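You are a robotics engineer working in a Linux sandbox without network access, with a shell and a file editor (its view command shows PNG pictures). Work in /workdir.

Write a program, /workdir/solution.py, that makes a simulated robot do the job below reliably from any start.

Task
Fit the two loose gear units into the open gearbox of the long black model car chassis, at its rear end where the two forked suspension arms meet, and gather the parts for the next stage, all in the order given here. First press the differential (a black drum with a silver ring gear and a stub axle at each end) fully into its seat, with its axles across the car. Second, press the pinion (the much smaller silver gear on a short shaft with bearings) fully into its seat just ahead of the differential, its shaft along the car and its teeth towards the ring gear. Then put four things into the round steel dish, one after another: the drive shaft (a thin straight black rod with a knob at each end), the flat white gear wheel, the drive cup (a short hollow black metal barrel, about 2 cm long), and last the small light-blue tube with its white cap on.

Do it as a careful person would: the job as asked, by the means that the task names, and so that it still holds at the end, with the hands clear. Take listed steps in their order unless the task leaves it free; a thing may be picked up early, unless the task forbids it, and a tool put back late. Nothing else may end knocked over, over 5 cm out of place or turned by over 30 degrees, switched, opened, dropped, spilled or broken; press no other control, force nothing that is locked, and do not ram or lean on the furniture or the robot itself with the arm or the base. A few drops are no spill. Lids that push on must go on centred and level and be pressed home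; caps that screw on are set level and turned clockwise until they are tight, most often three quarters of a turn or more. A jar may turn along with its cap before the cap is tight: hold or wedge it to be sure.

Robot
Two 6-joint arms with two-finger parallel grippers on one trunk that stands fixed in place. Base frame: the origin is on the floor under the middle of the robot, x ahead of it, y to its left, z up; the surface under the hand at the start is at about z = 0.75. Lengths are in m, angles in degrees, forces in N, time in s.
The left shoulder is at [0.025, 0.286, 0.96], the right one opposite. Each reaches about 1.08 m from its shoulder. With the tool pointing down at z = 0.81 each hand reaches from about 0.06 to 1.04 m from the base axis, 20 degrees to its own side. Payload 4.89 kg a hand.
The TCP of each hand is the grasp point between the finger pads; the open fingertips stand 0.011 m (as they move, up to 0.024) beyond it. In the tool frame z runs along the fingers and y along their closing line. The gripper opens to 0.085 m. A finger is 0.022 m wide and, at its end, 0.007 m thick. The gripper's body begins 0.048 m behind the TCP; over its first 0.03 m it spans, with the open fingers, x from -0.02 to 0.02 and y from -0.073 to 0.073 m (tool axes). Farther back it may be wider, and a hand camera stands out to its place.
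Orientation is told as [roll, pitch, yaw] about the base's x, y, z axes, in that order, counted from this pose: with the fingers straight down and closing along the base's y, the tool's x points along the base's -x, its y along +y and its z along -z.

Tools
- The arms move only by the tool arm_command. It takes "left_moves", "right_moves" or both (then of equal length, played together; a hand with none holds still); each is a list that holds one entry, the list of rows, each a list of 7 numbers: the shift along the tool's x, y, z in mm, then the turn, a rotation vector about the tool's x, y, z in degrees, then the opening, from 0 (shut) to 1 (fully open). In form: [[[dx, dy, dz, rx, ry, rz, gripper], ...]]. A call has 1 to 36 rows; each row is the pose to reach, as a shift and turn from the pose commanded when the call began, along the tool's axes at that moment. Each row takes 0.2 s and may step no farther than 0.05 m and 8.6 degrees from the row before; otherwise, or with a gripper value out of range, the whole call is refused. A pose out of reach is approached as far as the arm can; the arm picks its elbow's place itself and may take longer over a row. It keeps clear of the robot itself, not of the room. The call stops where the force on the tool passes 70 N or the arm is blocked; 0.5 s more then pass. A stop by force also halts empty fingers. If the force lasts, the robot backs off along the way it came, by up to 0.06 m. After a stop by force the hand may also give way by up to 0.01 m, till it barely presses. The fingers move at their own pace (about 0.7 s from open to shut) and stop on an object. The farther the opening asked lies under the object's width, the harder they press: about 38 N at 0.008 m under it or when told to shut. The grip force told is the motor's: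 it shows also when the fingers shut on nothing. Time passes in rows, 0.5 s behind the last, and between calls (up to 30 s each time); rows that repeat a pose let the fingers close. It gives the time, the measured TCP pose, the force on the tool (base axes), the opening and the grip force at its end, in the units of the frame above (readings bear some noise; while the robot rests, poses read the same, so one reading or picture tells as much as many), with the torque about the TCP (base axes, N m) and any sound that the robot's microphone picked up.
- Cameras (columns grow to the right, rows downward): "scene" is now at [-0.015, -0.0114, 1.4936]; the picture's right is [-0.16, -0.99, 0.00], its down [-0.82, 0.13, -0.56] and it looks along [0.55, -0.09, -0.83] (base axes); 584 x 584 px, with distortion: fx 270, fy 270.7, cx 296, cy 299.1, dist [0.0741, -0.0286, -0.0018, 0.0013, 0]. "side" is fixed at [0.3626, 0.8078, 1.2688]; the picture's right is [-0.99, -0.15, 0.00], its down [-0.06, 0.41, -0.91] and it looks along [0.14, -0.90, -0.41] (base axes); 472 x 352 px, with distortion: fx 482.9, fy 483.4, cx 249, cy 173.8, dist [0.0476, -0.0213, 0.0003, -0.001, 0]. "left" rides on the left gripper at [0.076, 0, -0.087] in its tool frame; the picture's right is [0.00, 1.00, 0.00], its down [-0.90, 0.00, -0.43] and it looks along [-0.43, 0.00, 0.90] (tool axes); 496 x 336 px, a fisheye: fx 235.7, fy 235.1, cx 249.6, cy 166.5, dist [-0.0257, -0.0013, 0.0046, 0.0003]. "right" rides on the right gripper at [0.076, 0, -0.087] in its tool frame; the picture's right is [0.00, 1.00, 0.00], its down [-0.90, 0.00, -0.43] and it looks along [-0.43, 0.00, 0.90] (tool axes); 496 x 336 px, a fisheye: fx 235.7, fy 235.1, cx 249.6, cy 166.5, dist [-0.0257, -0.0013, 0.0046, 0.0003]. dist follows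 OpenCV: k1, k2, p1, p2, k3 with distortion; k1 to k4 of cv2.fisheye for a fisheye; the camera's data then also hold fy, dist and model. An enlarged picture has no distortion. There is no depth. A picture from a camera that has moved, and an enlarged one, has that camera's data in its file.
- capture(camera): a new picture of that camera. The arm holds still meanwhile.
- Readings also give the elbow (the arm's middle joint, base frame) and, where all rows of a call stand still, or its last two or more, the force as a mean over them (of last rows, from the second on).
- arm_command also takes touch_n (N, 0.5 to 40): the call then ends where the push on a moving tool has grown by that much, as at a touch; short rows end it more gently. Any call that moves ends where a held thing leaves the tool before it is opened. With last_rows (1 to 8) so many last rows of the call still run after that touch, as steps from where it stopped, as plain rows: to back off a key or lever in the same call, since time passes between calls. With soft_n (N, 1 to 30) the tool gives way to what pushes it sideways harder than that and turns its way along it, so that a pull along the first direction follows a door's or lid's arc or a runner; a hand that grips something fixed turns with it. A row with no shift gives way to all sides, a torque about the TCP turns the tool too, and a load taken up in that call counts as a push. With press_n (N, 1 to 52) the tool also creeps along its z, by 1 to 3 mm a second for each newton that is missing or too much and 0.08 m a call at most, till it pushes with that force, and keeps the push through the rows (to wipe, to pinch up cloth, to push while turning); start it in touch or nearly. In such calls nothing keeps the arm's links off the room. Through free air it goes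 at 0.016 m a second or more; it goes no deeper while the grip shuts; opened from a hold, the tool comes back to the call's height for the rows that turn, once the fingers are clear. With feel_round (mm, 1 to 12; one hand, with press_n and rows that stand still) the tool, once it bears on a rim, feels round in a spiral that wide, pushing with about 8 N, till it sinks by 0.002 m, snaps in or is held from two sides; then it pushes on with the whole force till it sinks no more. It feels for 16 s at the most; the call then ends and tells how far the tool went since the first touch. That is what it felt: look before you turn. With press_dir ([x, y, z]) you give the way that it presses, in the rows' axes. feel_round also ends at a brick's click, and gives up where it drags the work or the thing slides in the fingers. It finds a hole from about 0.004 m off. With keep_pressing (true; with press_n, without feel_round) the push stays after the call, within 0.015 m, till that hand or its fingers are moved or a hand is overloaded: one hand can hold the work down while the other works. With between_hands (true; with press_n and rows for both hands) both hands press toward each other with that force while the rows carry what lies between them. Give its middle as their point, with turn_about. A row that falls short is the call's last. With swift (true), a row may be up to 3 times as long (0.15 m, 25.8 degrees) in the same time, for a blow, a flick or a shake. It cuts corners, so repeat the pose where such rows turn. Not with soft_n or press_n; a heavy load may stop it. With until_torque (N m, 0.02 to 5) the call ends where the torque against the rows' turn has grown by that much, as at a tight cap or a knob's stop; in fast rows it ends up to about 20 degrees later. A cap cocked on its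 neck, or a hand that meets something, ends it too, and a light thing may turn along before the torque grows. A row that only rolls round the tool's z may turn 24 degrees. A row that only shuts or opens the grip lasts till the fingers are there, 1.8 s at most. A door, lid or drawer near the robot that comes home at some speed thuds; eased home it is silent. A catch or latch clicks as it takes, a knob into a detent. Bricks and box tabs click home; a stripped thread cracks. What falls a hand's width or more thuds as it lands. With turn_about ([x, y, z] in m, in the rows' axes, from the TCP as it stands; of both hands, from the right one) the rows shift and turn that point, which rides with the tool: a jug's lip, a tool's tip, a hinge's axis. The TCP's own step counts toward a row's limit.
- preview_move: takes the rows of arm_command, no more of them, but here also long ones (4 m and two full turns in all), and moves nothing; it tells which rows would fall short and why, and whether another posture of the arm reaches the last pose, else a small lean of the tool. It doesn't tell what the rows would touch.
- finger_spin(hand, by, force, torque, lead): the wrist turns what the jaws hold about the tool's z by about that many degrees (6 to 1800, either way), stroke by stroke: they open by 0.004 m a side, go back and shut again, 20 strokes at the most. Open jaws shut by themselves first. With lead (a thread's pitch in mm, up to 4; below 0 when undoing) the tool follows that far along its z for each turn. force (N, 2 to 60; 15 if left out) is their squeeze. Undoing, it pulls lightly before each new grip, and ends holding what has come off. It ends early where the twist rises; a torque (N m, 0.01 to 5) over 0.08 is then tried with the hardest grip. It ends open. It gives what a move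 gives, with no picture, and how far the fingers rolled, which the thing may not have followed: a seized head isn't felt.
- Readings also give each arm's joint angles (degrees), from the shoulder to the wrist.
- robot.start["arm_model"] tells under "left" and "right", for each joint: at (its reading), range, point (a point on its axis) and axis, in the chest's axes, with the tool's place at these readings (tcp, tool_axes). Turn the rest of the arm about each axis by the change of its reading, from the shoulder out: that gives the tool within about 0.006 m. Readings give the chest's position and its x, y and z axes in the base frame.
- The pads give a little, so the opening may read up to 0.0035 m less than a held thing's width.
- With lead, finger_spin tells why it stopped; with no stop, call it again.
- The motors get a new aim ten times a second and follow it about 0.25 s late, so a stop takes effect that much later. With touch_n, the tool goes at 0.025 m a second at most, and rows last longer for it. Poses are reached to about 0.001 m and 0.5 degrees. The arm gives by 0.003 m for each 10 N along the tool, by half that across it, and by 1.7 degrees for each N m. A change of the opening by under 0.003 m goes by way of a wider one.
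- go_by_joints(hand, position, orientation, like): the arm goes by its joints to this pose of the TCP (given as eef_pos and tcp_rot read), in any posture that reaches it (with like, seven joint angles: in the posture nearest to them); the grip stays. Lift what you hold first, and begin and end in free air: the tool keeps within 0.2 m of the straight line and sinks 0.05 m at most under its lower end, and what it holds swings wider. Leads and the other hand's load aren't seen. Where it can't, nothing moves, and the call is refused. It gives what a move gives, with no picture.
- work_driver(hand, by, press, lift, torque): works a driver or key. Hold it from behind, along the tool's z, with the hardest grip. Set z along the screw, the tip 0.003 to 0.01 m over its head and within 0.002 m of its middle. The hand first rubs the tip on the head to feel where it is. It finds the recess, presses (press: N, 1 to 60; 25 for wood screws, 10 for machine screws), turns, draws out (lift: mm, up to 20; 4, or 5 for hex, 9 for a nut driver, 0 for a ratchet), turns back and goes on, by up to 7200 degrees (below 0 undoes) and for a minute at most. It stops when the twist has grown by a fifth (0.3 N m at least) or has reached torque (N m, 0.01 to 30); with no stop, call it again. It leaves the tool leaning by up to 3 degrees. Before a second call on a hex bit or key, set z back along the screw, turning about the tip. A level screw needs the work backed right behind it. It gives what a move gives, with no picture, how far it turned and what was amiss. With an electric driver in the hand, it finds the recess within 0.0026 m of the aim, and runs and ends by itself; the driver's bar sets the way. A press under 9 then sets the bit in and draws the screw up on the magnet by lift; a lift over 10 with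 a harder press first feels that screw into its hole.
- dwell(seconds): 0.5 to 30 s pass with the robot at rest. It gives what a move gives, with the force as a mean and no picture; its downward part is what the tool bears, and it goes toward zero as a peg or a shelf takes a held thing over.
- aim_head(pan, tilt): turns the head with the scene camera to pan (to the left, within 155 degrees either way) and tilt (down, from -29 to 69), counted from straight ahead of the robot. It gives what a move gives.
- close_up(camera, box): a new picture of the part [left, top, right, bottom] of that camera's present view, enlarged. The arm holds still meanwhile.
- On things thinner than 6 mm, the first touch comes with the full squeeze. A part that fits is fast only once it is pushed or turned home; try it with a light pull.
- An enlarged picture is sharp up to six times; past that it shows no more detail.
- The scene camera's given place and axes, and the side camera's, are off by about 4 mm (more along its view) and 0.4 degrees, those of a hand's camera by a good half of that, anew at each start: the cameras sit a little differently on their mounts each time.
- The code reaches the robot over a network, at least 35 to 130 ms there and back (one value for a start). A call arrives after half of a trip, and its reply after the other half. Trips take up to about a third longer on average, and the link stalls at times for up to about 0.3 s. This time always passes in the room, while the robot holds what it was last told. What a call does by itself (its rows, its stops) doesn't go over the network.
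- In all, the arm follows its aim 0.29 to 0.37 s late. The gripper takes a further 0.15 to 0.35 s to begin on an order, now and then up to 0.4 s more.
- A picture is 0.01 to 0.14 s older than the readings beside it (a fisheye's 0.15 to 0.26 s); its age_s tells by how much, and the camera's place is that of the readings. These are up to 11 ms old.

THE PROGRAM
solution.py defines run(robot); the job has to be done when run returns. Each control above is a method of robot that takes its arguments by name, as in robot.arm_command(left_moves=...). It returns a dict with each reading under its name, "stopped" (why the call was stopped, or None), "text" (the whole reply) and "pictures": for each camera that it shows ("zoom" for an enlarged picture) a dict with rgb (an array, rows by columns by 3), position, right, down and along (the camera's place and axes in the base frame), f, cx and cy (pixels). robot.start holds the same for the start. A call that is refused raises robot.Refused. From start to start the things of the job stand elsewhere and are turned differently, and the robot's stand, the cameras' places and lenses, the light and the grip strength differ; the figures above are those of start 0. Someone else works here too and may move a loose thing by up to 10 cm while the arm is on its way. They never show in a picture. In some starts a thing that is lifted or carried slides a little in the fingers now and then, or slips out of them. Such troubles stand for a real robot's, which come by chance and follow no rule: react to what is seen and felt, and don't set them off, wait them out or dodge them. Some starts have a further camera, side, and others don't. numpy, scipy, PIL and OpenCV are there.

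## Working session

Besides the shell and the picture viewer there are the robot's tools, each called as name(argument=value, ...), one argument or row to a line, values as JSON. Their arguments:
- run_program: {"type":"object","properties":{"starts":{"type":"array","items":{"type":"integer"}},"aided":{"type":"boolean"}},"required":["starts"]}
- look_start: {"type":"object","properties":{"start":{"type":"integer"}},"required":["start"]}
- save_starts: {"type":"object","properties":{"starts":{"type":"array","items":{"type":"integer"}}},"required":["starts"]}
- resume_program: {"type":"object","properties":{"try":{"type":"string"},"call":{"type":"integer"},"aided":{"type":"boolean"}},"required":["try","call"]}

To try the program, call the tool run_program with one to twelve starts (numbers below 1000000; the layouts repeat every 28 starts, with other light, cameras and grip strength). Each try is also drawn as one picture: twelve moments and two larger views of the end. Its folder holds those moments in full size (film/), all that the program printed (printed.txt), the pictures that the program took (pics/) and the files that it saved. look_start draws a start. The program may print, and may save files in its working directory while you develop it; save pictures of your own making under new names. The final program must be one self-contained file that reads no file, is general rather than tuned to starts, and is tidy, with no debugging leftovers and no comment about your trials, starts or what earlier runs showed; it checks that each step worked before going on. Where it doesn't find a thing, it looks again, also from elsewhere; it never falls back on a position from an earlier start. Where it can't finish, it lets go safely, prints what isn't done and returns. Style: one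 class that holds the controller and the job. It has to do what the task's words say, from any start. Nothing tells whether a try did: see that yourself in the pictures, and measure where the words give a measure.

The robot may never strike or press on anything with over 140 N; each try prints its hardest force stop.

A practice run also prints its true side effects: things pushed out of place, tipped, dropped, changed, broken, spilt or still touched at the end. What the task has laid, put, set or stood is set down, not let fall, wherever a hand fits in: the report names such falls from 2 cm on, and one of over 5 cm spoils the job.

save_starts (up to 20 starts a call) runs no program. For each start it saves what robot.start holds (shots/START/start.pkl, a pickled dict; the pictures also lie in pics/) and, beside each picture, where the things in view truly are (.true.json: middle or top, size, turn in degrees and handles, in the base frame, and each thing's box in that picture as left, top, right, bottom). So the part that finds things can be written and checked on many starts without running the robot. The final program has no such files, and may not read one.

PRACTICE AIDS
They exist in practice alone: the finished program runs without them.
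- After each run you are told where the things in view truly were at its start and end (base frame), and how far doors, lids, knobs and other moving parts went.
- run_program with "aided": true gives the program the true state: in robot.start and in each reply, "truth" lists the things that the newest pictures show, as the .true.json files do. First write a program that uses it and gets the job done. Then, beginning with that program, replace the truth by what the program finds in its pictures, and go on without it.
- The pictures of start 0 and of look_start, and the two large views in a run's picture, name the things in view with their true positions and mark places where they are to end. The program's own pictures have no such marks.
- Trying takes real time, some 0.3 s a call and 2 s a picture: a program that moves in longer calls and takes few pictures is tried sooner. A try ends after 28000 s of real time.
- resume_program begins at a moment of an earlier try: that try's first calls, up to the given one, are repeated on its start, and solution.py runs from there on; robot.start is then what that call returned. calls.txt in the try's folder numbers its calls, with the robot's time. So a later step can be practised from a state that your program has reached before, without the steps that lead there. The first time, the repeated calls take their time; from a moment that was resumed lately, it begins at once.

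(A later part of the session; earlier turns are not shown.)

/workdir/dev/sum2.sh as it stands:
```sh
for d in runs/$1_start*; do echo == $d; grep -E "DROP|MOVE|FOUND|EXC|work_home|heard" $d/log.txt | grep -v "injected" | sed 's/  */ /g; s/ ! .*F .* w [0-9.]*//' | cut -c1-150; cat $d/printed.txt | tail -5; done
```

run_program(
  starts=[21,23,24,25],
  aided=true,
)

```text
start 21: the program ran to its end; ended at 997 s after 549 calls; force stops 0; side effects: drive shaft was let fall 3 cm into its place; picture: runs/024_start21/film.png
truly, at the start (base frame, m): model car chassis middle [0.893, -0.221, 0.766], turned -179.0 degrees; drive shaft middle [0.494, -0.151, 0.753], turned -4.0 degrees; steel parts dish middle [0.49, -0.038, 0.76], turned -106.0 degrees; spur gear middle [0.398, -0.238, 0.752], turned 108.0 degrees; drive cup middle [0.804, 0.082, 0.756], turned 47.0 degrees; thread lock tube middle [0.729, 0.188, 0.756], turned 39.0 degrees; small screwdriver middle [0.635, 0.264, 0.758], turned 7.0 degrees; 3 mm silver hex key middle [0.612, 0.309, 0.751], turned -10.0 degrees; differential middle [0.614, -0.1, 0.764], turned 180.0 degrees; crown gear middle [0.617, -0.1, 0.765], turned to -0.0 degrees (shut 0.0, open 360.0); wheel nut middle [0.565, -0.515, 0.78], turned -70.0 degrees; art brush middle [0.665, 0.38, 0.755], turned 2.0 degrees; hub carrier middle [0.568, -0.514, 0.766], turned -70.0 degrees; gearbox cover middle [0.738, -0.232, 0.761], turned 176.0 degrees; art brush middle [0.65, 0.408, 0.755], turned -1.0 degrees; wheel nut middle [0.565, -0.56, 0.78], turned -120.0 degrees
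truly, at the end (base frame, m): model car chassis middle [0.893, -0.221, 0.766], turned -179.0 degrees; drive shaft middle [0.49, -0.046, 0.757], turned -1.0 degrees; steel parts dish middle [0.49, -0.038, 0.76], turned -106.0 degrees; spur gear middle [0.49, -0.009, 0.758], turned 163.0 degrees; drive cup middle [0.488, -0.057, 0.763], turned -98.0 degrees; thread lock tube middle [0.486, -0.032, 0.76], turned -76.0 degrees; instruction sheet middle [0.385, 0.65, 0.75], its own corners [[0.273, 0.713, 0.75], [0.288, 0.565, 0.75], [0.497, 0.587, 0.75], [0.482, 0.734, 0.75]], 100% lying open; wheel nut middle [0.565, -0.56, 0.78], turned -120.0 degrees; wheel nut middle [0.565, -0.515, 0.78], turned -70.0 degrees; parts scale tare button middle [0.579, 0.495, 0.769], slid to -0.0 (shut 0.0, open 0.002); hub carrier middle [0.567, -0.562, 0.766], turned -120.0 degrees; hub carrier middle [0.568, -0.514, 0.766], turned -70.0 degrees; model shock absorber middle [0.566, -0.615, 0.757], turned -90.0 degrees; model shock absorber middle [0.566, -0.65, 0.757], turned -90.0 degrees; shock absorber rod middle [0.592, -0.615, 0.757], slid to -0.0 (shut 0.0, open 0.011); shock absorber rod middle [0.592, -0.65, 0.757], slid to -0.0 (shut 0.0, open 0.011)
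truly, parts that move: crown gear turns from 0 (shut) to 360 (open) degrees: -0 at the start, -0.6 to 1 on the way, 0.9 at the end; parts scale tare button slides from 0 (shut) to 2 (open) mm: -0 at the start, -0 to -0 on the way, -0 at the end; shock absorber rod slides from 0 (shut) to 11 (open) mm: -0 at the start, -0 to -0 on the way, -0 at the end; tester switch slides from 0 (shut) to 10 (open) mm: 0 at the start, 0 to 0 on the way, 0 at the end; right suspension arm turns from 0 (shut) to 22 (open) degrees: -0 at the start, -0 to -0 on the way, -0 at the end; left suspension arm turns from 0 (shut) to 22 (open) degrees: -0 at the start, -0 to -0 on the way, -0 at the end; pinion shaft turns from 0 (shut) to 360 (open) degrees: -0 at the start, -329.9 to 0.6 on the way, -329.9 at the end; grub screw turns from 0 (shut) to 400 (open) degrees: -0 at the start, -0 to -0 on the way, 0 at the end

start 23: the program ran to its end; ended at 1029 s after 609 calls; force stops 0; side effects: drive cup was let fall 3 cm into its place; picture: runs/024_start23/film.png
truly, at the start (base frame, m): model car chassis middle [0.893, -0.271, 0.766], turned -179.0 degrees; drive shaft middle [0.504, -0.285, 0.753], turned 165.0 degrees; steel parts dish middle [0.419, -0.074, 0.76], turned -64.0 degrees; spur gear middle [0.375, -0.316, 0.752], turned 27.0 degrees; drive cup middle [0.804, 0.032, 0.756], turned 47.0 degrees; thread lock tube middle [0.729, 0.138, 0.756], turned 39.0 degrees; small screwdriver middle [0.635, 0.214, 0.758], turned 7.0 degrees; gearbox cover middle [0.738, -0.282, 0.761], turned 176.0 degrees; model rear wing middle [0.74, -0.5, 0.781], turned -6.0 degrees; 3 mm silver hex key middle [0.612, 0.259, 0.751], turned -10.0 degrees; white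 cap middle [0.71, 0.161, 0.758], turned 39.0 degrees; hub carrier middle [0.568, -0.564, 0.766], turned -70.0 degrees; crown gear middle [0.617, -0.15, 0.765], turned to -0.0 degrees (shut 0.0, open 360.0); pinion in its bearings middle [0.6, -0.05, 0.756], turned 180.0 degrees; steel washer middle [0.425, -0.046, 0.755], turned -64.0 degrees; hub carrier middle [0.567, -0.612, 0.766], turned -120.0 degrees
truly, at the end (base frame, m): model car chassis middle [0.891, -0.272, 0.766], turned -179.0 degrees; drive shaft middle [0.412, -0.087, 0.757], turned 176.0 degrees; steel parts dish middle [0.419, -0.074, 0.76], turned -63.0 degrees; spur gear middle [0.419, -0.045, 0.758], turned -41.0 degrees; drive cup middle [0.451, -0.084, 0.76], turned -167.0 degrees; thread lock tube middle [0.419, -0.069, 0.76], turned 96.0 degrees; instruction sheet middle [0.385, 0.6, 0.75], its own corners [[0.273, 0.663, 0.75], [0.288, 0.515, 0.75], [0.497, 0.537, 0.75], [0.482, 0.684, 0.75]], 100% lying open; hub carrier middle [0.568, -0.564, 0.766], turned -70.0 degrees; hub carrier middle [0.567, -0.612, 0.766], turned -120.0 degrees; parts scale tare button middle [0.579, 0.445, 0.769], slid to -0.0 (shut 0.0, open 0.002); model shock absorber middle [0.566, -0.665, 0.757], turned -90.0 degrees; shock absorber rod middle [0.592, -0.665, 0.757], slid to -0.0 (shut 0.0, open 0.011); model shock absorber middle [0.566, -0.7, 0.757], turned -90.0 degrees; tester switch middle [0.64, -0.64, 0.78], slid to 0.0 (shut 0.0, open 0.01); shock absorber rod middle [0.592, -0.7, 0.757], slid to -0.0 (shut 0.0, open 0.011); tester knob middle [0.67, -0.645, 0.782], turned to 45.0 degrees (shut 0.0, open 135.0)
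truly, parts that move: crown gear turns from 0 (shut) to 360 (open) degrees: -0 at the start, -583.5 to 0.4 on the way, -583.5 at the end; parts scale tare button slides from 0 (shut) to 2 (open) mm: -0 at the start, -0 to -0 on the way, -0 at the end; tester switch slides from 0 (shut) to 10 (open) mm: 0 at the start, 0 to 0 on the way, 0 at the end; shock absorber rod slides from 0 (shut) to 11 (open) mm: -0 at the start, -0 to -0 on the way, -0 at the end; tester knob turns from 0 (shut) to 135 (open) degrees: 45 at the start, 45 to 45 on the way, 45 at the end; left suspension arm turns from 0 (shut) to 22 (open) degrees: -0 at the start, -0 to -0 on the way, -0 at the end; right suspension arm turns from 0 (shut) to 22 (open) degrees: -0 at the start, -0 to -0 on the way, -0 at the end; pinion shaft turns from 0 (shut) to 360 (open) degrees: -0 at the start, -0 to -0 on the way, -0 at the end

start 24: the program ran to its end; ended at 988 s after 580 calls; force stops 0; side effects: spur gear was let fall 3 cm into its place; drive cup was let fall 3 cm into its place; picture: runs/024_start24/film.png
truly, at the start (base frame, m): model car chassis middle [0.893, -0.271, 0.766], turned -179.0 degrees; drive shaft middle [0.474, -0.322, 0.753], turned 52.0 degrees; steel parts dish middle [0.452, -0.028, 0.76], turned -168.0 degrees; spur gear middle [0.382, -0.224, 0.752], turned 25.0 degrees; drive cup middle [0.804, 0.032, 0.756], turned 47.0 degrees; thread lock tube middle [0.729, 0.138, 0.756], turned 39.0 degrees; model rear wing middle [0.74, -0.5, 0.781], turned -6.0 degrees; gearbox cover middle [0.738, -0.282, 0.761], turned 176.0 degrees; wheel nut middle [0.565, -0.565, 0.78], turned -70.0 degrees; hub carrier middle [0.568, -0.564, 0.766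], turned -70.0 degrees; small screwdriver middle [0.635, 0.214, 0.758], turned 7.0 degrees; nine volt battery middle [0.719, -0.629, 0.778], turned -90.0 degrees; wheel nut middle [0.565, -0.61, 0.78], turned -120.0 degrees; tester switch middle [0.64, -0.64, 0.78], slid to 0.0 (shut 0.0, open 0.01); tester knob middle [0.67, -0.645, 0.782], turned to 45.0 degrees (shut 0.0, open 135.0); 3 mm silver hex key middle [0.612, 0.259, 0.751], turned -10.0 degrees
truly, at the end (base frame, m): model car chassis middle [0.893, -0.269, 0.766], turned -179.0 degrees; drive shaft middle [0.442, -0.043, 0.757], turned -8.0 degrees; steel parts dish middle [0.452, -0.028, 0.76], turned -168.0 degrees; spur gear middle [0.448, -0.012, 0.756], turned 99.0 degrees; drive cup middle [0.487, -0.039, 0.76], turned 163.0 degrees; thread lock tube middle [0.454, -0.032, 0.761], turned -63.0 degrees; instruction sheet middle [0.385, 0.6, 0.75], its own corners [[0.273, 0.663, 0.75], [0.288, 0.515, 0.75], [0.497, 0.537, 0.75], [0.482, 0.685, 0.75]], 100% lying open; hub carrier middle [0.568, -0.564, 0.766], turned -70.0 degrees; hub carrier middle [0.567, -0.611, 0.766], turned -120.0 degrees; parts scale tare button middle [0.579, 0.445, 0.769], slid to -0.0 (shut 0.0, open 0.002); model shock absorber middle [0.567, -0.665, 0.757], turned -90.0 degrees; shock absorber rod middle [0.592, -0.665, 0.757], slid to -0.0 (shut 0.0, open 0.011); model shock absorber middle [0.567, -0.7, 0.757], turned -90.0 degrees; tester switch middle [0.64, -0.64, 0.78], slid to 0.0 (shut 0.0, open 0.01); parts scale middle [0.665, 0.5, 0.759], turned -90.0 degrees; tester knob middle [0.67, -0.645, 0.782], turned to 45.0 degrees (shut 0.0, open 135.0)
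truly, parts that move: tester switch slides from 0 (shut) to 10 (open) mm: 0 at the start, 0 to 0 on the way, 0 at the end; tester knob turns from 0 (shut) to 135 (open) degrees: 45 at the start, 45 to 45 on the way, 45 at the end; parts scale tare button slides from 0 (shut) to 2 (open) mm: -0 at the start, -0 to -0 on the way, -0 at the end; shock absorber rod slides from 0 (shut) to 11 (open) mm: -0 at the start, -0 to -0 on the way, -0 at the end; left suspension arm turns from 0 (shut) to 22 (open) degrees: -0 at the start, -0 to -0 on the way, -0 at the end; right suspension arm turns from 0 (shut) to 22 (open) degrees: -0 at the start, -0 to -0 on the way, -0 at the end; crown gear turns from 0 (shut) to 360 (open) degrees: -0 at the start, -0.4 to 44.2 on the way, 44.2 at the end; pinion shaft turns from 0 (shut) to 360 (open) degrees: -0 at the start, -329.5 to 1.5 on the way, -329.5 at the end

start 25: the program ran to its end; ended at 1273 s after 686 calls; force stops 0; side effects: hex key was pushed out of place; picture: runs/024_start25/film.png
truly, at the start (base frame, m): model car chassis middle [0.893, -0.221, 0.766], turned -179.0 degrees; drive shaft middle [0.399, -0.255, 0.753], turned 164.0 degrees; steel parts dish middle [0.463, -0.053, 0.76], turned -63.0 degrees; spur gear middle [0.351, -0.202, 0.752], turned -134.0 degrees; drive cup middle [0.804, 0.082, 0.756], turned 47.0 degrees; thread lock tube middle [0.729, 0.188, 0.756], turned 39.0 degrees; model rear wing middle [0.74, -0.45, 0.781], turned -6.0 degrees; hub carrier middle [0.568, -0.514, 0.766], turned -70.0 degrees; tester switch middle [0.64, -0.59, 0.78], slid to 0.0 (shut 0.0, open 0.01); tester knob middle [0.67, -0.595, 0.782], turned to 45.0 degrees (shut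 0.0, open 135.0); nine volt battery middle [0.719, -0.579, 0.778], turned -90.0 degrees; hub carrier middle [0.567, -0.562, 0.766], turned -120.0 degrees; gearbox cover middle [0.738, -0.232, 0.761], turned 176.0 degrees; servo tester middle [0.681, -0.595, 0.763], turned -90.0 degrees; servo plug middle [0.72, -0.615, 0.779], turned -90.0 degrees; small screwdriver middle [0.635, 0.264, 0.758], turned 7.0 degrees
truly, at the end (base frame, m): model car chassis middle [0.891, -0.221, 0.766], turned -179.0 degrees; drive shaft middle [0.461, -0.064, 0.757], turned -177.0 degrees; steel parts dish middle [0.463, -0.053, 0.76], turned -63.0 degrees; spur gear middle [0.462, -0.027, 0.758], turned -7.0 degrees; drive cup middle [0.462, -0.076, 0.76], turned 179.0 degrees; thread lock tube middle [0.468, -0.051, 0.76], turned -86.0 degrees; instruction sheet middle [0.385, 0.65, 0.75], its own corners [[0.273, 0.713, 0.75], [0.288, 0.565, 0.75], [0.497, 0.587, 0.75], [0.482, 0.734, 0.75]], 100% lying open; hub carrier middle [0.567, -0.562, 0.766], turned -120.0 degrees; hub carrier middle [0.568, -0.514, 0.766], turned -70.0 degrees; parts scale tare button middle [0.579, 0.495, 0.769], slid to -0.0 (shut 0.0, open 0.002); model shock absorber middle [0.566, -0.615, 0.757], turned -90.0 degrees; model shock absorber middle [0.566, -0.65, 0.757], turned -90.0 degrees; shock absorber rod middle [0.592, -0.615, 0.757], slid to -0.0 (shut 0.0, open 0.011); shock absorber rod middle [0.592, -0.65, 0.757], slid to -0.0 (shut 0.0, open 0.011); tester switch middle [0.64, -0.59, 0.78], slid to 0.0 (shut 0.0, open 0.01); tester knob middle [0.67, -0.595, 0.782], turned to 45.0 degrees (shut 0.0, open 135.0)
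truly, parts that move: tester switch slides from 0 (shut) to 10 (open) mm: 0 at the start, 0 to 0 on the way, 0 at the end; tester knob turns from 0 (shut) to 135 (open) degrees: 45 at the start, 45 to 45 on the way, 45 at the end; parts scale tare button slides from 0 (shut) to 2 (open) mm: -0 at the start, -0 to -0 on the way, -0 at the end; shock absorber rod slides from 0 (shut) to 11 (open) mm: -0 at the start, -0 to -0 on the way, -0 at the end; right suspension arm turns from 0 (shut) to 22 (open) degrees: -0 at the start, -0 to -0 on the way, -0 at the end; left suspension arm turns from 0 (shut) to 22 (open) degrees: -0 at the start, -0 to -0 on the way, -0 at the end; crown gear turns from 0 (shut) to 360 (open) degrees: -0 at the start, -39.1 to 4.1 on the way, -38.3 at the end; pinion shaft turns from 0 (shut) to 360 (open) degrees: -0 at the start, -0 to -0 on the way, -0 at the end
```

```bash
cd /workdir; sh dev/sum2.sh 024
```

```text
== runs/024_start21
 46.8 MOVE differential 39
 50.2 EXC the differential has moved
 68.8 FOUND differential looks 3 [ 614.2 -100.2 763.8] 0 17 truth [0.614, -0.1, 0.764] 180.0 17
 96.3 DROP differential 0.53
 121.4 FOUND differential looks 3 [750.3 -65. 763.9] 0 17 truth [0.75, -0.065, 0.764] -180.0 17
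 181.0 ['heard: snap', 'touch']
 206.7 MOVE pinion 22
 212.6 EXC the pinion has moved
 259.4 DROP pinion 0.19
 286.9 FOUND pinion looks 3 [659.8 -10.7 756. ] 88 0 truth [0.66, -0.011, 0.756] 178.0 32
 347.3 EXC the pinion hasn't snapped in
 367.1 FOUND pinion looks 3 [892.3 -61.5 782.1] 90 0 truth [0.892, -0.061, 0.782] -180.0 30
 367.1 work_home pinion -0.0004719383792028964 right
 433.9 ['heard: snap']
 466.7 FOUND dish looks 1 [490.3 -38.6 771.2] 0 0 truth [0.49, -0.038, 0.76] -106.0 0
 476.0 MOVE drive shaft 22
 479.0 EXC the drive shaft has moved
 484.0 FOUND dish looks 1 [489.9 -38.5 771. ] 0 0 truth [0.49, -0.038, 0.76] -106.0 0
 508.1 DROP drive shaft 1.0
 519.9 FOUND dish looks 1 [489.9 -38.6 771. ] 0 0 truth [0.49, -0.038, 0.76] -106.0 0
 525.5 FOUND dish looks 1 [490.2 -38.5 771.1] 0 0 truth [0.49, -0.038, 0.76] -106.0 0
 539.6 MOVE white gear 97
 542.9 EXC the white gear has moved
 548.7 FOUND dish looks 1 [490.2 -38.5 771.1] 0 0 truth [0.49, -0.038, 0.76] -106.0 0
 559.1 FOUND white gear looks 3 [ 398.1 -238.5 755.1] 0 0 truth [0.398, -0.238, 0.752] 108.0 0
 576.5 DROP white gear 0.08
 589.6 FOUND dish looks 1 [490.1 -38.5 771.1] 0 0 truth [0.49, -0.038, 0.76] -106.0 0
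 634.6 FOUND dish looks 1 [490. -38.4 771.2] 0 0 truth [0.49, -0.038, 0.76] -106.0 0
 653.4 MOVE drive cup 34
 657.7 EXC the drive cup has moved
 669.7 FOUND dish looks 1 [489.9 -38.6 771.1] 0 0 truth [0.49, -0.038, 0.76] -106.0 0
 686.1 FOUND drive cup looks 3 [803.5 81.5 756.2] 137 0 truth [0.804, 0.082, 0.756] 47.0 90
 706.5 DROP drive cup 0.58
 725.7 FOUND dish looks 1 [490. -38.2 771.1] 0 0 truth [0.49, -0.038, 0.76] -106.0 0
 744.7 FOUND drive cup looks 3 [634.1 7.3 759.8] 42 89 truth [0.634, 0.007, 0.759] 40.0 180
 802.4 FOUND drive cup looks 3 [488. -55.7 763.5] 98 89 truth [0.488, -0.055, 0.763] -98.0 180
 809.9 FOUND dish looks 1 [490.1 -38.3 771. ] 0 0 truth [0.49, -0.038, 0.76] -106.0 0
 832.2 MOVE tube 100
 839.5 EXC the tube has moved
 853.2 FOUND dish looks 1 [490.2 -38.4 771. ] 0 0 truth [0.49, -0.038, 0.76] -106.0 0
 869.6 FOUND tube looks 3 [729.1 188.8 756.2] 130 4 truth [0.729, 0.188, 0.756] 39.0 86
 894.1 DROP tube 0.67
 912.0 FOUND dish looks 1 [490. -38.3 771.1] 0 0 truth [0.49, -0.038, 0.76] -106.0 0
 956.5 FOUND tube looks 7 [589.6 -4.5 756.3] 15 4 truth [0.589, -0.005, 0.756] -77.0 86
== runs/024_start23
 45.2 MOVE differential 46
 48.4 EXC the differential has moved
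 66.1 FOUND differential looks 3 [ 613.9 -150.2 763.7] 0 17 truth [0.614, -0.15, 0.764] 180.0 17
 87.8 DROP differential 0.25
 112.4 FOUND differential looks 3 [ 662.3 -116.9 763.3] -177 17 truth [0.662, -0.117, 0.764] 3.0 141
 180.8 EXC the differential hasn't snapped in
 195.2 FOUND differential looks 3 [893.2 -84.6 781.3] 0 -1 truth [0.893, -0.084, 0.782] -179.0 150
 195.2 work_home differential 0.0012940838991637449 right
 212.8 EXC there is no room for the fingers at the differential
 227.2 FOUND differential looks 3 [893.2 -84.6 781.1] 1 -1 truth [0.893, -0.084, 0.782] -179.0 150
 227.2 work_home differential 0.0012783626741448284 right
 326.5 EXC the differential hasn't snapped in
 340.6 FOUND differential looks 3 [891.6 -85.6 781.5] 1 -1 truth [0.892, -0.086, 0.782] -179.0 149
 340.6 work_home differential 6.542478612880931e-05 right
 381.1 ['heard: snap']
 421.7 MOVE pinion 49
 427.2 EXC the pinion has moved
 444.7 FOUND pinion looks 3 [599.9 -50.1 755.3] 90 0 truth [0.6, -0.05, 0.756] 180.0 0
 466.0 DROP pinion 0.51
 491.2 FOUND pinion looks 3 [747.7 -82.9 755.3] 84 0 truth [0.748, -0.083, 0.756] 175.0 0
 550.6 ['heard: snap', 'touch']
 567.7 FOUND dish looks 1 [419.1 -74.5 770.2] 0 0 truth [0.419, -0.074, 0.76] -64.0 0
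 577.6 MOVE drive shaft 39
 580.5 EXC the drive shaft has moved
 585.9 FOUND dish looks 1 [418.9 -74.1 770.3] 0 0 truth [0.419, -0.074, 0.76] -64.0 0
 595.4 FOUND drive shaft looks 3 [ 503.9 -285.5 752.8] -15 0 truth [0.504, -0.285, 0.753] 165.0 0
 617.1 DROP drive shaft 1.0
 628.3 FOUND dish looks 1 [418.9 -74.2 770.3] 0 0 truth [0.419, -0.074, 0.76] -64.0 0
 633.2 FOUND dish looks 1 [419.1 -74.2 770.4] 0 0 truth [0.419, -0.074, 0.76] -64.0 0
 645.5 MOVE white gear 22
 648.2 EXC the white gear has moved
 653.7 FOUND dish looks 1 [418.9 -74.1 770.3] 0 0 truth [0.419, -0.074, 0.76] -64.0 0
 675.8 DROP white gear 0.72
 689.0 FOUND dish looks 1 [419.1 -74.4 770.3] 0 0 truth [0.419, -0.074, 0.76] -64.0 0
 696.9 FOUND white gear looks 3 [ 391.8 -145.4 754.6] 0 0 truth [0.392, -0.145, 0.752] -134.0 180
 735.4 FOUND dish looks 1 [419.2 -73.9 770.4] 0 0 truth [0.419, -0.074, 0.76] -63.0 0
 753.4 MOVE drive cup 71
 757.4 EXC the drive cup has moved
 763.4 FOUND dish looks 1 [419.5 -73.9 770.1] 0 0 truth [0.419, -0.074, 0.76] -63.0 0
 787.7 FOUND drive cup looks 3 [803.6 31.3 755.8] 137 0 truth [0.804, 0.032, 0.756] 47.0 90
 807.7 DROP drive cup 0.75
 821.3 FOUND dish looks 1 [419.4 -74. 770.2] 0 0 truth [0.419, -0.074, 0.76] -63.0 0
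 839.1 FOUND drive cup looks 3 [512.7 -70.8 755.9] 98 0 truth [0.513, -0.071, 0.757] -171.0 90
 858.3 DROP drive cup 0.51
 872.2 FOUND dish looks 1 [419.1 -74.1 770.3] 0 0 truth [0.419, -0.074, 0.76] -63.0 0
 877.7 FOUND dish looks 1 [419.1 -74.1 770.3] 0 0 truth [0.419, -0.074, 0.76] -63.0 0
 896.9 MOVE tube 29
 903.9 EXC the tube has moved
 912.1 FOUND dish looks 1 [419.2 -74. 770.1] 0 0 truth [0.419, -0.074, 0.76] -63.0 0
 941.6 DROP tube 0.66
 952.7 FOUND dish looks 1 [419.5 -74.1 770.3] 0 0 truth [0.419, -0.074, 0.76] -63.0 0
 988.9 FOUND tube looks 7 [485.7 -25.1 755.8] 98 4 truth [0.486, -0.026, 0.756] -174.0 86
== runs/024_start24
 45.7 MOVE differential 49
 48.9 EXC the differential has moved
 66.4 FOUND differential looks 3 [ 614.1 -149.8 763.5] 0 17 truth [0.614, -0.15, 0.764] 180.0 17
 90.9 DROP differential 1.0
 122.8 FOUND differential looks 3 [888.1 -85.5 787.5] 40 -2 truth [0.888, -0.085, 0.788] -141.0 36
 141.8 EXC the differential needs a better hold
 181.2 FOUND differential looks 3 [ 615.4 -150.2 763.7] 0 17 truth [0.615, -0.15, 0.764] 180.0 39
 253.1 EXC the differential hasn't snapped in
 267.6 FOUND differential looks 3 [891.6 -84.7 781.3] 0 0 truth [0.892, -0.085, 0.782] -179.0 30
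 267.6 work_home differential -0.00035871207797366633 right
 289.1 ['heard: snap']
 289.1 EXC the fingers missed the differential
 313.2 MOVE pinion 94
 319.1 EXC the pinion has moved
 350.6 FOUND pinion looks 3 [599.9 -50. 755.2] 90 0 truth [0.6, -0.05, 0.756] -180.0 0
 373.1 DROP pinion 0.56
 399.1 FOUND pinion looks 3 [764.8 -83.3 755.2] 90 0 truth [0.765, -0.083, 0.756] -180.0 67
 455.8 EXC the pinion hasn't snapped in
 474.8 FOUND pinion looks 3 [ 892.3 -111.3 781.5] 91 0 truth [0.892, -0.111, 0.782] -179.0 30
 474.8 work_home pinion -0.0012598742019233333 right
 541.2 ['heard: snap']
 573.4 FOUND dish looks 1 [451.2 -28.4 771. ] 0 0 truth [0.452, -0.028, 0.76] -168.0 0
 584.1 MOVE drive shaft 23
 588.3 EXC the drive shaft has moved
 594.1 FOUND dish looks 1 [451. -28.5 770.9] 0 0 truth [0.452, -0.028, 0.76] -168.0 0
 622.4 DROP drive shaft 0.74
 634.9 FOUND dish looks 1 [450.9 -28.7 771. ] 0 0 truth [0.452, -0.028, 0.76] -168.0 0
 645.7 FOUND drive shaft looks 3 [ 456.9 -111.9 752.8] 14 0 truth [0.457, -0.112, 0.753] 14.0 2
 686.3 FOUND dish looks 1 [451.3 -28.4 770.9] 0 0 truth [0.452, -0.028, 0.76] -168.0 0
 699.6 MOVE white gear 37
 702.8 EXC the white gear has moved
 707.9 FOUND dish looks 1 [451. -28.6 771. ] 0 0 truth [0.452, -0.028, 0.76] -168.0 0
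 716.8 FOUND white gear looks 3 [ 381.5 -224.1 754.8] 0 0 truth [0.382, -0.224, 0.752] 25.0 0
 737.5 DROP white gear 0.98
 752.0 FOUND dish looks 1 [450.9 -28.6 771.1] 0 0 truth [0.452, -0.028, 0.76] -168.0 0
 757.3 FOUND dish looks 1 [450.9 -28.4 771.1] 0 0 truth [0.452, -0.028, 0.76] -168.0 0
 776.2 MOVE drive cup 61
 780.3 EXC the drive cup has moved
 786.3 FOUND dish looks 1 [452.1 -28.4 770.5] 0 0 truth [0.452, -0.028, 0.76] -168.0 0
 796.7 FOUND drive cup looks 3 [803.8 31.9 756. ] 137 0 truth [0.804, 0.032, 0.756] 47.0 90
 820.9 DROP drive cup 0.27
 834.2 FOUND dish looks 1 [452. -28.3 770.4] 0 0 truth [0.452, -0.028, 0.76] -168.0 0
 855.0 FOUND drive cup looks 3 [712.3 -15.1 756. ] 87 0 truth [0.712, -0.015, 0.757] -3.0 90
 876.6 DROP drive cup 0.84
 891.1 FOUND dish looks 1 [451.2 -28.7 771.1] 0 0 truth [0.452, -0.028, 0.76] -168.0 0
 896.9 FOUND dish looks 1 [450.9 -28.6 771.1] 0 0 truth [0.452, -0.028, 0.76] -168.0 0
 917.0 MOVE tube 45
 924.3 EXC the tube has moved
 932.7 FOUND dish looks 1 [452. -28.4 770.7] 0 0 truth [0.452, -0.028, 0.76] -168.0 0
 943.5 FOUND tube looks 3 [728.8 139.1 756. ] 130 4 truth [0.729, 0.138, 0.756] 39.0 86
 970.1 DROP tube 0.98
 980.6 FOUND dish looks 1 [451.9 -28.2 770.6] 0 0 truth [0.452, -0.028, 0.76] -168.0 0
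== runs/024_start25
 46.5 MOVE differential 74
 49.8 EXC the differential has moved
 67.0 FOUND differential looks 3 [ 614.3 -100.1 763.7] 0 17 truth [0.614, -0.1, 0.764] 180.0 17
 90.2 DROP differential 0.9
 113.1 FOUND differential looks 3 [860.3 -42.2 789.7] -20 -5 truth [0.86, -0.042, 0.79] 161.0 17
 133.3 EXC the differential needs a better hold
 172.2 FOUND differential looks 3 [ 614.4 -100.3 763.9] 0 17 truth [0.614, -0.1, 0.764] 180.0 25
 235.1 EXC the differential hasn't snapped in
 249.5 FOUND differential looks 3 [890.9 -35.3 781.6] 1 0 truth [0.891, -0.035, 0.782] -179.0 30
 249.5 work_home differential -0.0012344924570147908 right
 350.7 EXC the differential hasn't snapped in
 365.3 FOUND differential looks 3 [890.3 -35.5 781.4] 2 -1 truth [0.891, -0.035, 0.782] -178.0 30
 365.3 work_home differential -0.0010293042525328921 right
 467.4 EXC the differential hasn't snapped in
 482.0 FOUND differential looks 3 [890.8 -35. 781.5] 1 -1 truth [0.891, -0.035, 0.782] -179.0 30
 482.0 work_home differential 0.0011167333249360034 right
 512.2 ['heard: snap']
 558.4 MOVE pinion 35
 565.0 EXC the pinion has moved
 610.7 DROP pinion 0.28
 637.2 FOUND pinion looks 3 [678.8 -17.3 755.5] 90 0 truth [0.679, -0.017, 0.756] 180.0 1
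 691.2 ['heard: snap', 'touch']
 708.8 FOUND dish looks 1 [461.7 -53.2 770.9] 0 0 truth [0.463, -0.053, 0.76] -63.0 0
 718.2 MOVE drive shaft 62
 721.2 EXC the drive shaft has moved
 726.3 FOUND dish looks 1 [462.5 -53.5 771. ] 0 0 truth [0.463, -0.053, 0.76] -63.0 0
 735.8 FOUND drive shaft looks 3 [ 399.1 -254.9 753. ] -16 0 truth [0.399, -0.255, 0.753] 164.0 0
 758.5 DROP drive shaft 0.3
 770.9 FOUND dish looks 1 [462.4 -53.5 770.9] 0 0 truth [0.463, -0.053, 0.76] -63.0 0
 782.4 FOUND drive shaft looks 3 [ 418.4 -196.8 752.9] -12 0 truth [0.419, -0.197, 0.753] 169.0 1
 822.8 FOUND dish looks 1 [463.3 -52.7 770. ] 0 0 truth [0.463, -0.053, 0.76] -63.0 0
 835.6 MOVE white gear 96
 839.0 EXC the white gear has moved
 844.2 FOUND dish looks 1 [463.5 -52.9 769.9] 0 0 truth [0.463, -0.053, 0.76] -63.0 0
 853.7 FOUND white gear looks 3 [ 350.7 -201.9 754.8] 0 0 truth [0.351, -0.202, 0.752] -134.0 0
 871.9 DROP white gear 0.65
 885.5 FOUND dish looks 1 [462.3 -53.6 771. ] 0 0 truth [0.463, -0.053, 0.76] -63.0 0
 927.8 FOUND dish looks 1 [463.4 -52.9 770. ] 0 0 truth [0.463, -0.053, 0.76] -63.0 0
 945.1 MOVE drive cup 35
 949.2 EXC the drive cup has moved
 960.7 FOUND dish looks 1 [463.3 -53.2 769.9] 0 0 truth [0.463, -0.053, 0.76] -63.0 0
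 989.0 DROP drive cup 0.01
1008.4 FOUND dish looks 1 [463.4 -53. 769.9] 0 0 truth [0.463, -0.053, 0.76] -63.0 0
1026.7 FOUND drive cup looks 3 [797. 79.6 756. ] 138 0 truth [0.797, 0.079, 0.757] -133.0 90
1049.1 DROP drive cup 0.25
1067.8 FOUND dish looks 1 [462. -53.1 771. ] 0 0 truth [0.463, -0.053, 0.76] -63.0 0
1103.4 FOUND drive cup looks 7 [717.7 83.7 755.9] 84 0 truth [0.717, 0.083, 0.757] 166.0 97
1157.2 FOUND dish looks 1 [463.5 -53. 770.1] 0 0 truth [0.463, -0.053, 0.76] -63.0 0
1179.2 MOVE tube 88
1186.4 EXC the tube has moved
1199.5 FOUND dish looks 1 [463.5 -53.1 770.1] 0 0 truth [0.463, -0.053, 0.76] -63.0 0
1215.4 FOUND tube looks 3 [729. 189. 755.9] 130 4 truth [0.729, 0.188, 0.756] 39.0 86
1248.6 DROP tube 0.95
1266.0 FOUND dish looks 1 [462. -52.7 771.4] 0 0 truth [0.463, -0.053, 0.76] -63.0 0
```

```bash
cd /workdir; awk '$1>=249.5 && $1<515' runs/024_start25/log.txt | grep -vE "look|search|fit|find|trace|recover" | cut -c1-170; echo; awk '$1>=195 && $1<240' runs/024_start23/log.txt | grep -vE "look|search|fit|find|trace|recover"| cut -c1-170; echo;  awk '$1>=267 && $1<290' runs/024_start24/log.txt | grep -vE "look|search|fit|find|trace|recover"| cut -c1-170; awk '$1>=1049 && $1<1160' runs/024_start25/log.txt | cut -c1-150
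```

```text
 249.5 work_home differential -0.0012344924570147908 right
 257.1 grasp differential 0.0 right
 260.9     settle [860.7 -35.9 817.1] h-179.3 p0.2 w 0.0188 miss [-0.3 -0.3  0.3]
 266.6     settle [860.7 -35.6 803.9] h-179.2 p-0.0 w 0.0193 miss [-0.3  0.  -0.5]
 268.3     set_jaws [859.8 -35.6 803.2] h-179.2 p-0.2 w 0.0098
 335.7     set_jaws [861.4 -35.6 801.7] h-179.2 p-0.1 w 0.014
 338.1 press differential right
 339.8     set_jaws [861.3 -35.7 831.1] h-179.2 p-0.1 w 0.0
 341.9     settle [882.9 -35.1 826.5] h-179.2 p-0.1 w 0.0 miss [ 0.3  0.3 -0.4]
 348.6     ! [883.  -34.9 817.5] F [-0.6, 1.0, 1.3] w 0.0 ['touch']
 350.7 EXC the differential hasn't snapped in
 350.7 seat differential right
 365.3 work_home differential -0.0010293042525328921 right
 373.4 grasp differential 0.0 right
 377.3     settle [859.2 -35.6 817.9] h-178.9 p0.1 w 0.019 miss [ 0.6  0.5 -0.1]
 383.0     settle [859.2 -35.8 804. ] h-178.8 p-0.0 w 0.019 miss [ 0.6  0.3 -0.2]
 384.7     set_jaws [859.  -35.6 804.4] h-178.8 p-0.1 w 0.0095
 452.5     set_jaws [860.4 -36.1 804.8] h-178.8 p-0.0 w 0.0139
 454.8 press differential right
 456.6     set_jaws [859.6 -35.9 832.3] h-178.8 p-0.0 w 0.0
 458.7     settle [882.3 -35.9 826.2] h-178.8 p0.1 w 0.0 miss [ 0.1 -0.3  0.3]
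 465.3     ! [882.8 -34.9 817.6] F [0.0, 0.6, -0.7] w 0.0 ['touch']
 467.4 EXC the differential hasn't snapped in
 467.4 seat differential right
 482.0 work_home differential 0.0011167333249360034 right
 490.2 grasp differential 0.0 right
 494.1     settle [860.1 -36.  817.1] h-178.7 p0.1 w 0.0189 miss [0.2 0.1 0.6]
 499.6     settle [861.  -35.8 803.9] h-178.8 p0.3 w 0.0189 miss [-0.7  0.2 -0.2]
 501.3     set_jaws [861.  -35.8 803.9] h-178.8 p0.3 w 0.0096
 512.2     ! [859.5 -36.  804.1] F [0.7, -1.2, 2.4] w 0.0096 ['heard: snap']
 514.0     set_jaws [859.3 -35.9 803.5] h-178.8 p0.1 w 0.0143

 195.2 work_home differential 0.0012940838991637449 right
 204.2 grasp differential 0.0 right
 207.9     settle [862.7 -85.6 817. ] h-179.5 p-0.0 w 0.0194 miss [ 0.  -0.3  0.4]
 210.7     ! [863.3 -85.5 806. ] F [-0.1, 0.1, -0.7] w 0.0194 ['touch']
 212.8 EXC there is no room for the fingers at the differential
 212.8 seat differential right
 227.2 work_home differential 0.0012783626741448284 right
 234.4 grasp differential 0.0 right
 239.3     settle [862.6 -85.  818.4] h-179.1 p-0.2 w 0.0197 miss [ 0.1  0.3 -0.8]

 267.6 work_home differential -0.00035871207797366633 right
 276.8 grasp differential 0.0 right
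 280.7     settle [861.3 -84.3 818.1] h-179.2 p0.2 w 0.0191 miss [-0.2  0.5 -0.4]
 283.6     ! [861.  -84.9 804.7] F [0.9, 0.4, -0.1] w 0.0191 ['touch']
 284.9     settle [861.  -85.  805.6] h-179.2 p-0.3 w 0.0191 miss [ 0.1 -0.2 -0.2]
 286.9     set_jaws [861.4 -84.8 808. ] h-179.2 p-0.1 w 0.0061
 289.1     ! [861.3 -84.9 808. ] F [-1.0, 0.4, -0.6] w 0.0185 ['heard: snap']
 289.1     set_jaws [861.3 -84.9 808. ] h-179.2 p-0.0 w 0.0185
 289.1 EXC the fingers missed the differential
1049.1 DROP drive cup 0.25
1050.8     set_jaws [712.6  39.9 809.1] h125.7 p-0.2 w 0.022
1054.2     set_jaws [712.5  39.8 833.7] h125.7 p-0.2 w 0.0
1054.2 EXC injected drop
1054.2 recover left
1058.1 gather drive cup left
1058.1 find dish left
1067.8   look v98 examine truth [0.717, 0.083, 0.757] 166.0 97
1067.8     search [462.  -53.1 771. ] h0.0 p0.0 [0.95, 0.94]
1067.8 FOUND dish looks 1 [462.  -53.1 771. ] 0 0 truth [0.463, -0.053, 0.76] -63.0 0
1067.8 find drive cup right
1078.0   look v99 examine truth [0.717, 0.083, 0.757] 166.0 97
1078.0     search [728.6  57.7 756. ] h146.4 p0.0 [0.34, 0.34]
1078.0 trace drive cup 0.012 left
1080.7   look v100 trace truth [0.717, 0.083, 0.757] 166.0 97
1085.9   look v101 trace truth [0.717, 0.083, 0.757] 166.0 97
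1085.9     fit [722.7  52.9 769.9] h143.2 p-7.6 d [0.3 1.5 1. ] 0.34
1085.9     fit [724.6  51.9 769.4] h153.4 p15.4 d [0.  2.2 0.5] 0.31
1085.9     fit [715.4  56.8 772. ] h154.0 p19.3 d [ -1.3   5.1 -10. ] 0.33
1085.9     fit [719.9  54.4 770.7] h143.8 p-6.3 d [  1.6   7.6 -11.3] 0.34
1085.9     fit [723.9  51.  771.9] h140.2 p-13.3 d [  3.1   5.9 -10. ] 0.32
1085.9     fit [725.4  50.1 771.8] h141.2 p-10.9 d [  2.5   6.3 -10.1] 0.29
1092.4   look v102 glance truth [0.717, 0.083, 0.757] 166.0 97
1092.4     search [717.9  83.4 756. ] h82.9 p0.0 [0.94, 0.64]
1095.3   look v103 examine truth [0.717, 0.083, 0.757] 166.0 97
1095.3     search [717.7  83.7 755.9] h83.5 p0.0 [0.91, 0.58]
1095.3 trace drive cup 0.012 left
1097.9   look v104 trace truth [0.717, 0.083, 0.757] 166.0 97
1103.4   look v105 trace truth [0.717, 0.083, 0.757] 166.0 97
1103.4     fit [717.   83.2 757.1] h80.5 p-6.7 d [-0.5  0.   1.2] 0.93
1103.4     fit [710.3  88.8 754.2] h55.8 p1.9 d [ 1.8 -1.2 -1.8] 0.56
1103.4     fit [712.9  86.7 756.1] h-178.4 p-45.0 d [ 0.1 -0.8  0.2] 0.54
1103.4     fit [718.   83.4 754.6] h89.3 p15.4 d [ 1.1 -0.7 -1.4] 0.76
1103.4     fit [710.   88.4 754.1] h56.8 p12.7 d [-0.9 -0.2 -1.9] 0.61
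1103.4     fit [717.   83.2 757.2] h80.3 p-7.1 d [-1.8 -3.   1.2] 0.94
1103.4     fit [713.8  84.  765.3] h50.3 p-53.1 d [ 1.2 -0.3 -3.7] 0.58
1103.4     fit [715.7  83.  760.2] h90.3 p16.2 d [ 3.1  0.6 -8.8] 0.68
1103.4     fit [705.1  83.2 776.6] h146.3 p-0.1 d [-1.5 -0.5  7.6] 0.51
1103.4     fit [717.1  82.  760.3] h74.7 p56.1 d [-1.2  3.1 -8.7] 0.67
1103.4     fit [717.8  80.1 769.7] h124.8 p-81.6 d [-0.7 -0.9  0.8] 0.55
1103.4     fit [711.7  84.1 766.9] h49.0 p23.8 d [-0.3  0.1 -2.1] 0.54
1103.4     fit [707.   83.7 780.6] h41.2 p-57.6 d [-1.5 -0.8 -1.3] 0.40
1103.4     fit [711.2  83.5 771.1] h52.8 p-49.6 d [  3.    1.2 -10.8] 0.50
1103.4     fit [705.   83.7 785.4] h37.8 p-59.3 d [-1.3 -0.8  3.4] 0.36
1103.4     fit [717.7  72.1 784.5] h57.7 p84.5 d [-0.  -0.8  2.6] 0.46
1103.4     fit [717.8  72.3 785.4] h82.6 p-42.9 d [-0.2 -2.4  3.4] 0.49
1103.4     fit [717.9  73.8 780.3] h79.5 p16.4 d [-2.8  1.5 -1.6] 0.48
1103.4 FOUND drive cup looks 7 [717.7  83.7 755.9] 84 0 truth [0.717, 0.083, 0.757] 166.0 97
1103.4 pick drive cup left
1113.8   look v106 pick truth [0.717, 0.083, 0.757] 166.0 97
1113.8     fit [716.7  82.5 755.8] h-99.2 p0.0 d [-1.  -1.2 -0.1] 0.97
1113.8 grasp drive cup 0.0 left
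1117.9     settle [716.9  83.2 789.6] h80.8 p-0.1 w 0.021 miss [ 0.7  0.1 -0.2]
1123.6     settle [716.5  82.4 775.9] h80.8 p-0.1 w 0.0211 miss [-0.1 -0.2 -0.5]
1125.5     set_jaws [716.6  82.2 776.1] h80.8 p-0.1 w 0.013
1133.0   look v107 gather truth [0.463, -0.075, 0.79] 176.0 97 believed [462.5 -76.3 787.9] h-90.1 p-0.2
1133.0     search [462.7 -53.1 770.5] h0.0 p0.0 [0.9, 0.9]
1134.5     settle [461.7 -76.7 804.5] h90.4 p0.1 w 0.013 miss [-0.3 -0.3 -0.3]
1134.5 set_down left
1138.9     ! [462.  -76.8 780. ] F [0.2, 0.2, 1.3] w 0.013 ['touch']
1140.4     set_jaws [461.9 -76.8 779.9] h89.9 p-0.3 w 0.0174
1142.7 find drive cup left
1154.5   look v108 examine truth [0.462, -0.076, 0.76] 179.0 90
1154.5     search [462.1 -75.7 759.9] h88.7 p0.0 [0.95, 0.95]
1154.5 gather tube right
1154.5 find dish right
1157.2   look v109 examine truth [0.729, 0.188, 0.756] 39.0 86
1157.2     search [463.5 -53.  770.1] h0.0 p0.0 [0.98, 0.97]
1157.2 FOUND dish looks 1 [463.5 -53.  770.1] 0 0 truth [0.463, -0.053, 0.76] -63.0 0
1157.2 find tube right
1157.2 spot tube right
```

```bash
cd /workdir; cat dev/mkres.py; grep -E "look" runs/024_start25/log.txt | awk '$1>240 && $1<250'; awk '{print}' runs/024_start25/calls.txt | sed -n '118,150p' | cut -c1-100
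```

```text
# prints a snippet that restores the job's memory from a v-file
import sys,pickle,numpy as np
d=pickle.load(open(sys.argv[1]+'.pkl','rb'))
import glob,os
M={}
for f in sorted(glob.glob(os.path.dirname(sys.argv[1])+'/v*.pkl')):
    e=pickle.load(open(f,'rb'))
    if e['mount'] is not None: M[e['hand']]=e['mount'].tolist()
    M.update({k:v.tolist() for k,v in e.get('mounts',{}).items()})
print(f'''
def restore(J,robot):
    J.hand={d['hand']!r}; J.table={float(d['table'])}
    J.mount={{k:np.array(v) for k,v in {M!r}.items()}}
    J.where={{k:np.array(v) for k,v in { {k:v.tolist() for k,v in d['where'].items()}!r}.items()}}
    J.gearbox=np.array({d['gearbox'].tolist()!r}); J.home={{k:np.array(v) for k,v in { {k:v.tolist() for k,v in d['home'].items()}!r}.items()}}
    for c in ('scene','left','right'): robot.start.setdefault('pictures',{{}})[c]=robot.capture(camera=c)['pictures'][c]
    J.take_readings(robot.dwell(seconds=.5))
''')
 241.2   look v29 examine truth [0.891, -0.035, 0.782] -179.0 30
 244.1   look v30 trace truth [0.891, -0.035, 0.782] -179.0 30
 249.5   look v31 trace truth [0.891, -0.035, 0.782] -179.0 30
 249.5 FOUND differential looks 3 [890.9 -35.3 781.6] 1 0 truth [0.891, -0.035, 0.782] -179.0 30
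118 203.1 s close_up
119 204.4 s dwell
120 204.4 s close_up
121 205.8 s arm_command
122 206.8 s dwell
123 206.9 s close_up
124 208.5 s arm_command
125 209.8 s arm_command
126 211.2 s arm_command
127 214.1 s arm_command
128 215.4 s arm_command
129 218.5 s arm_command
130 220.2 s arm_command
131 222.6 s arm_command
132 224.5 s arm_command
133 226.0 s arm_command
134 232.9 s arm_command
135 235.1 s arm_command
136 236.4 s arm_command
137 237.4 s dwell
138 237.5 s close_up
139 238.7 s dwell
140 238.8 s close_up
141 240.2 s arm_command
142 241.2 s dwell
143 241.3 s close_up
144 243.0 s arm_command
145 244.1 s dwell
146 244.1 s close_up
147 248.4 s arm_command
148 249.5 s dwell
149 249.6 s close_up
150 257.1 s arm_command
```

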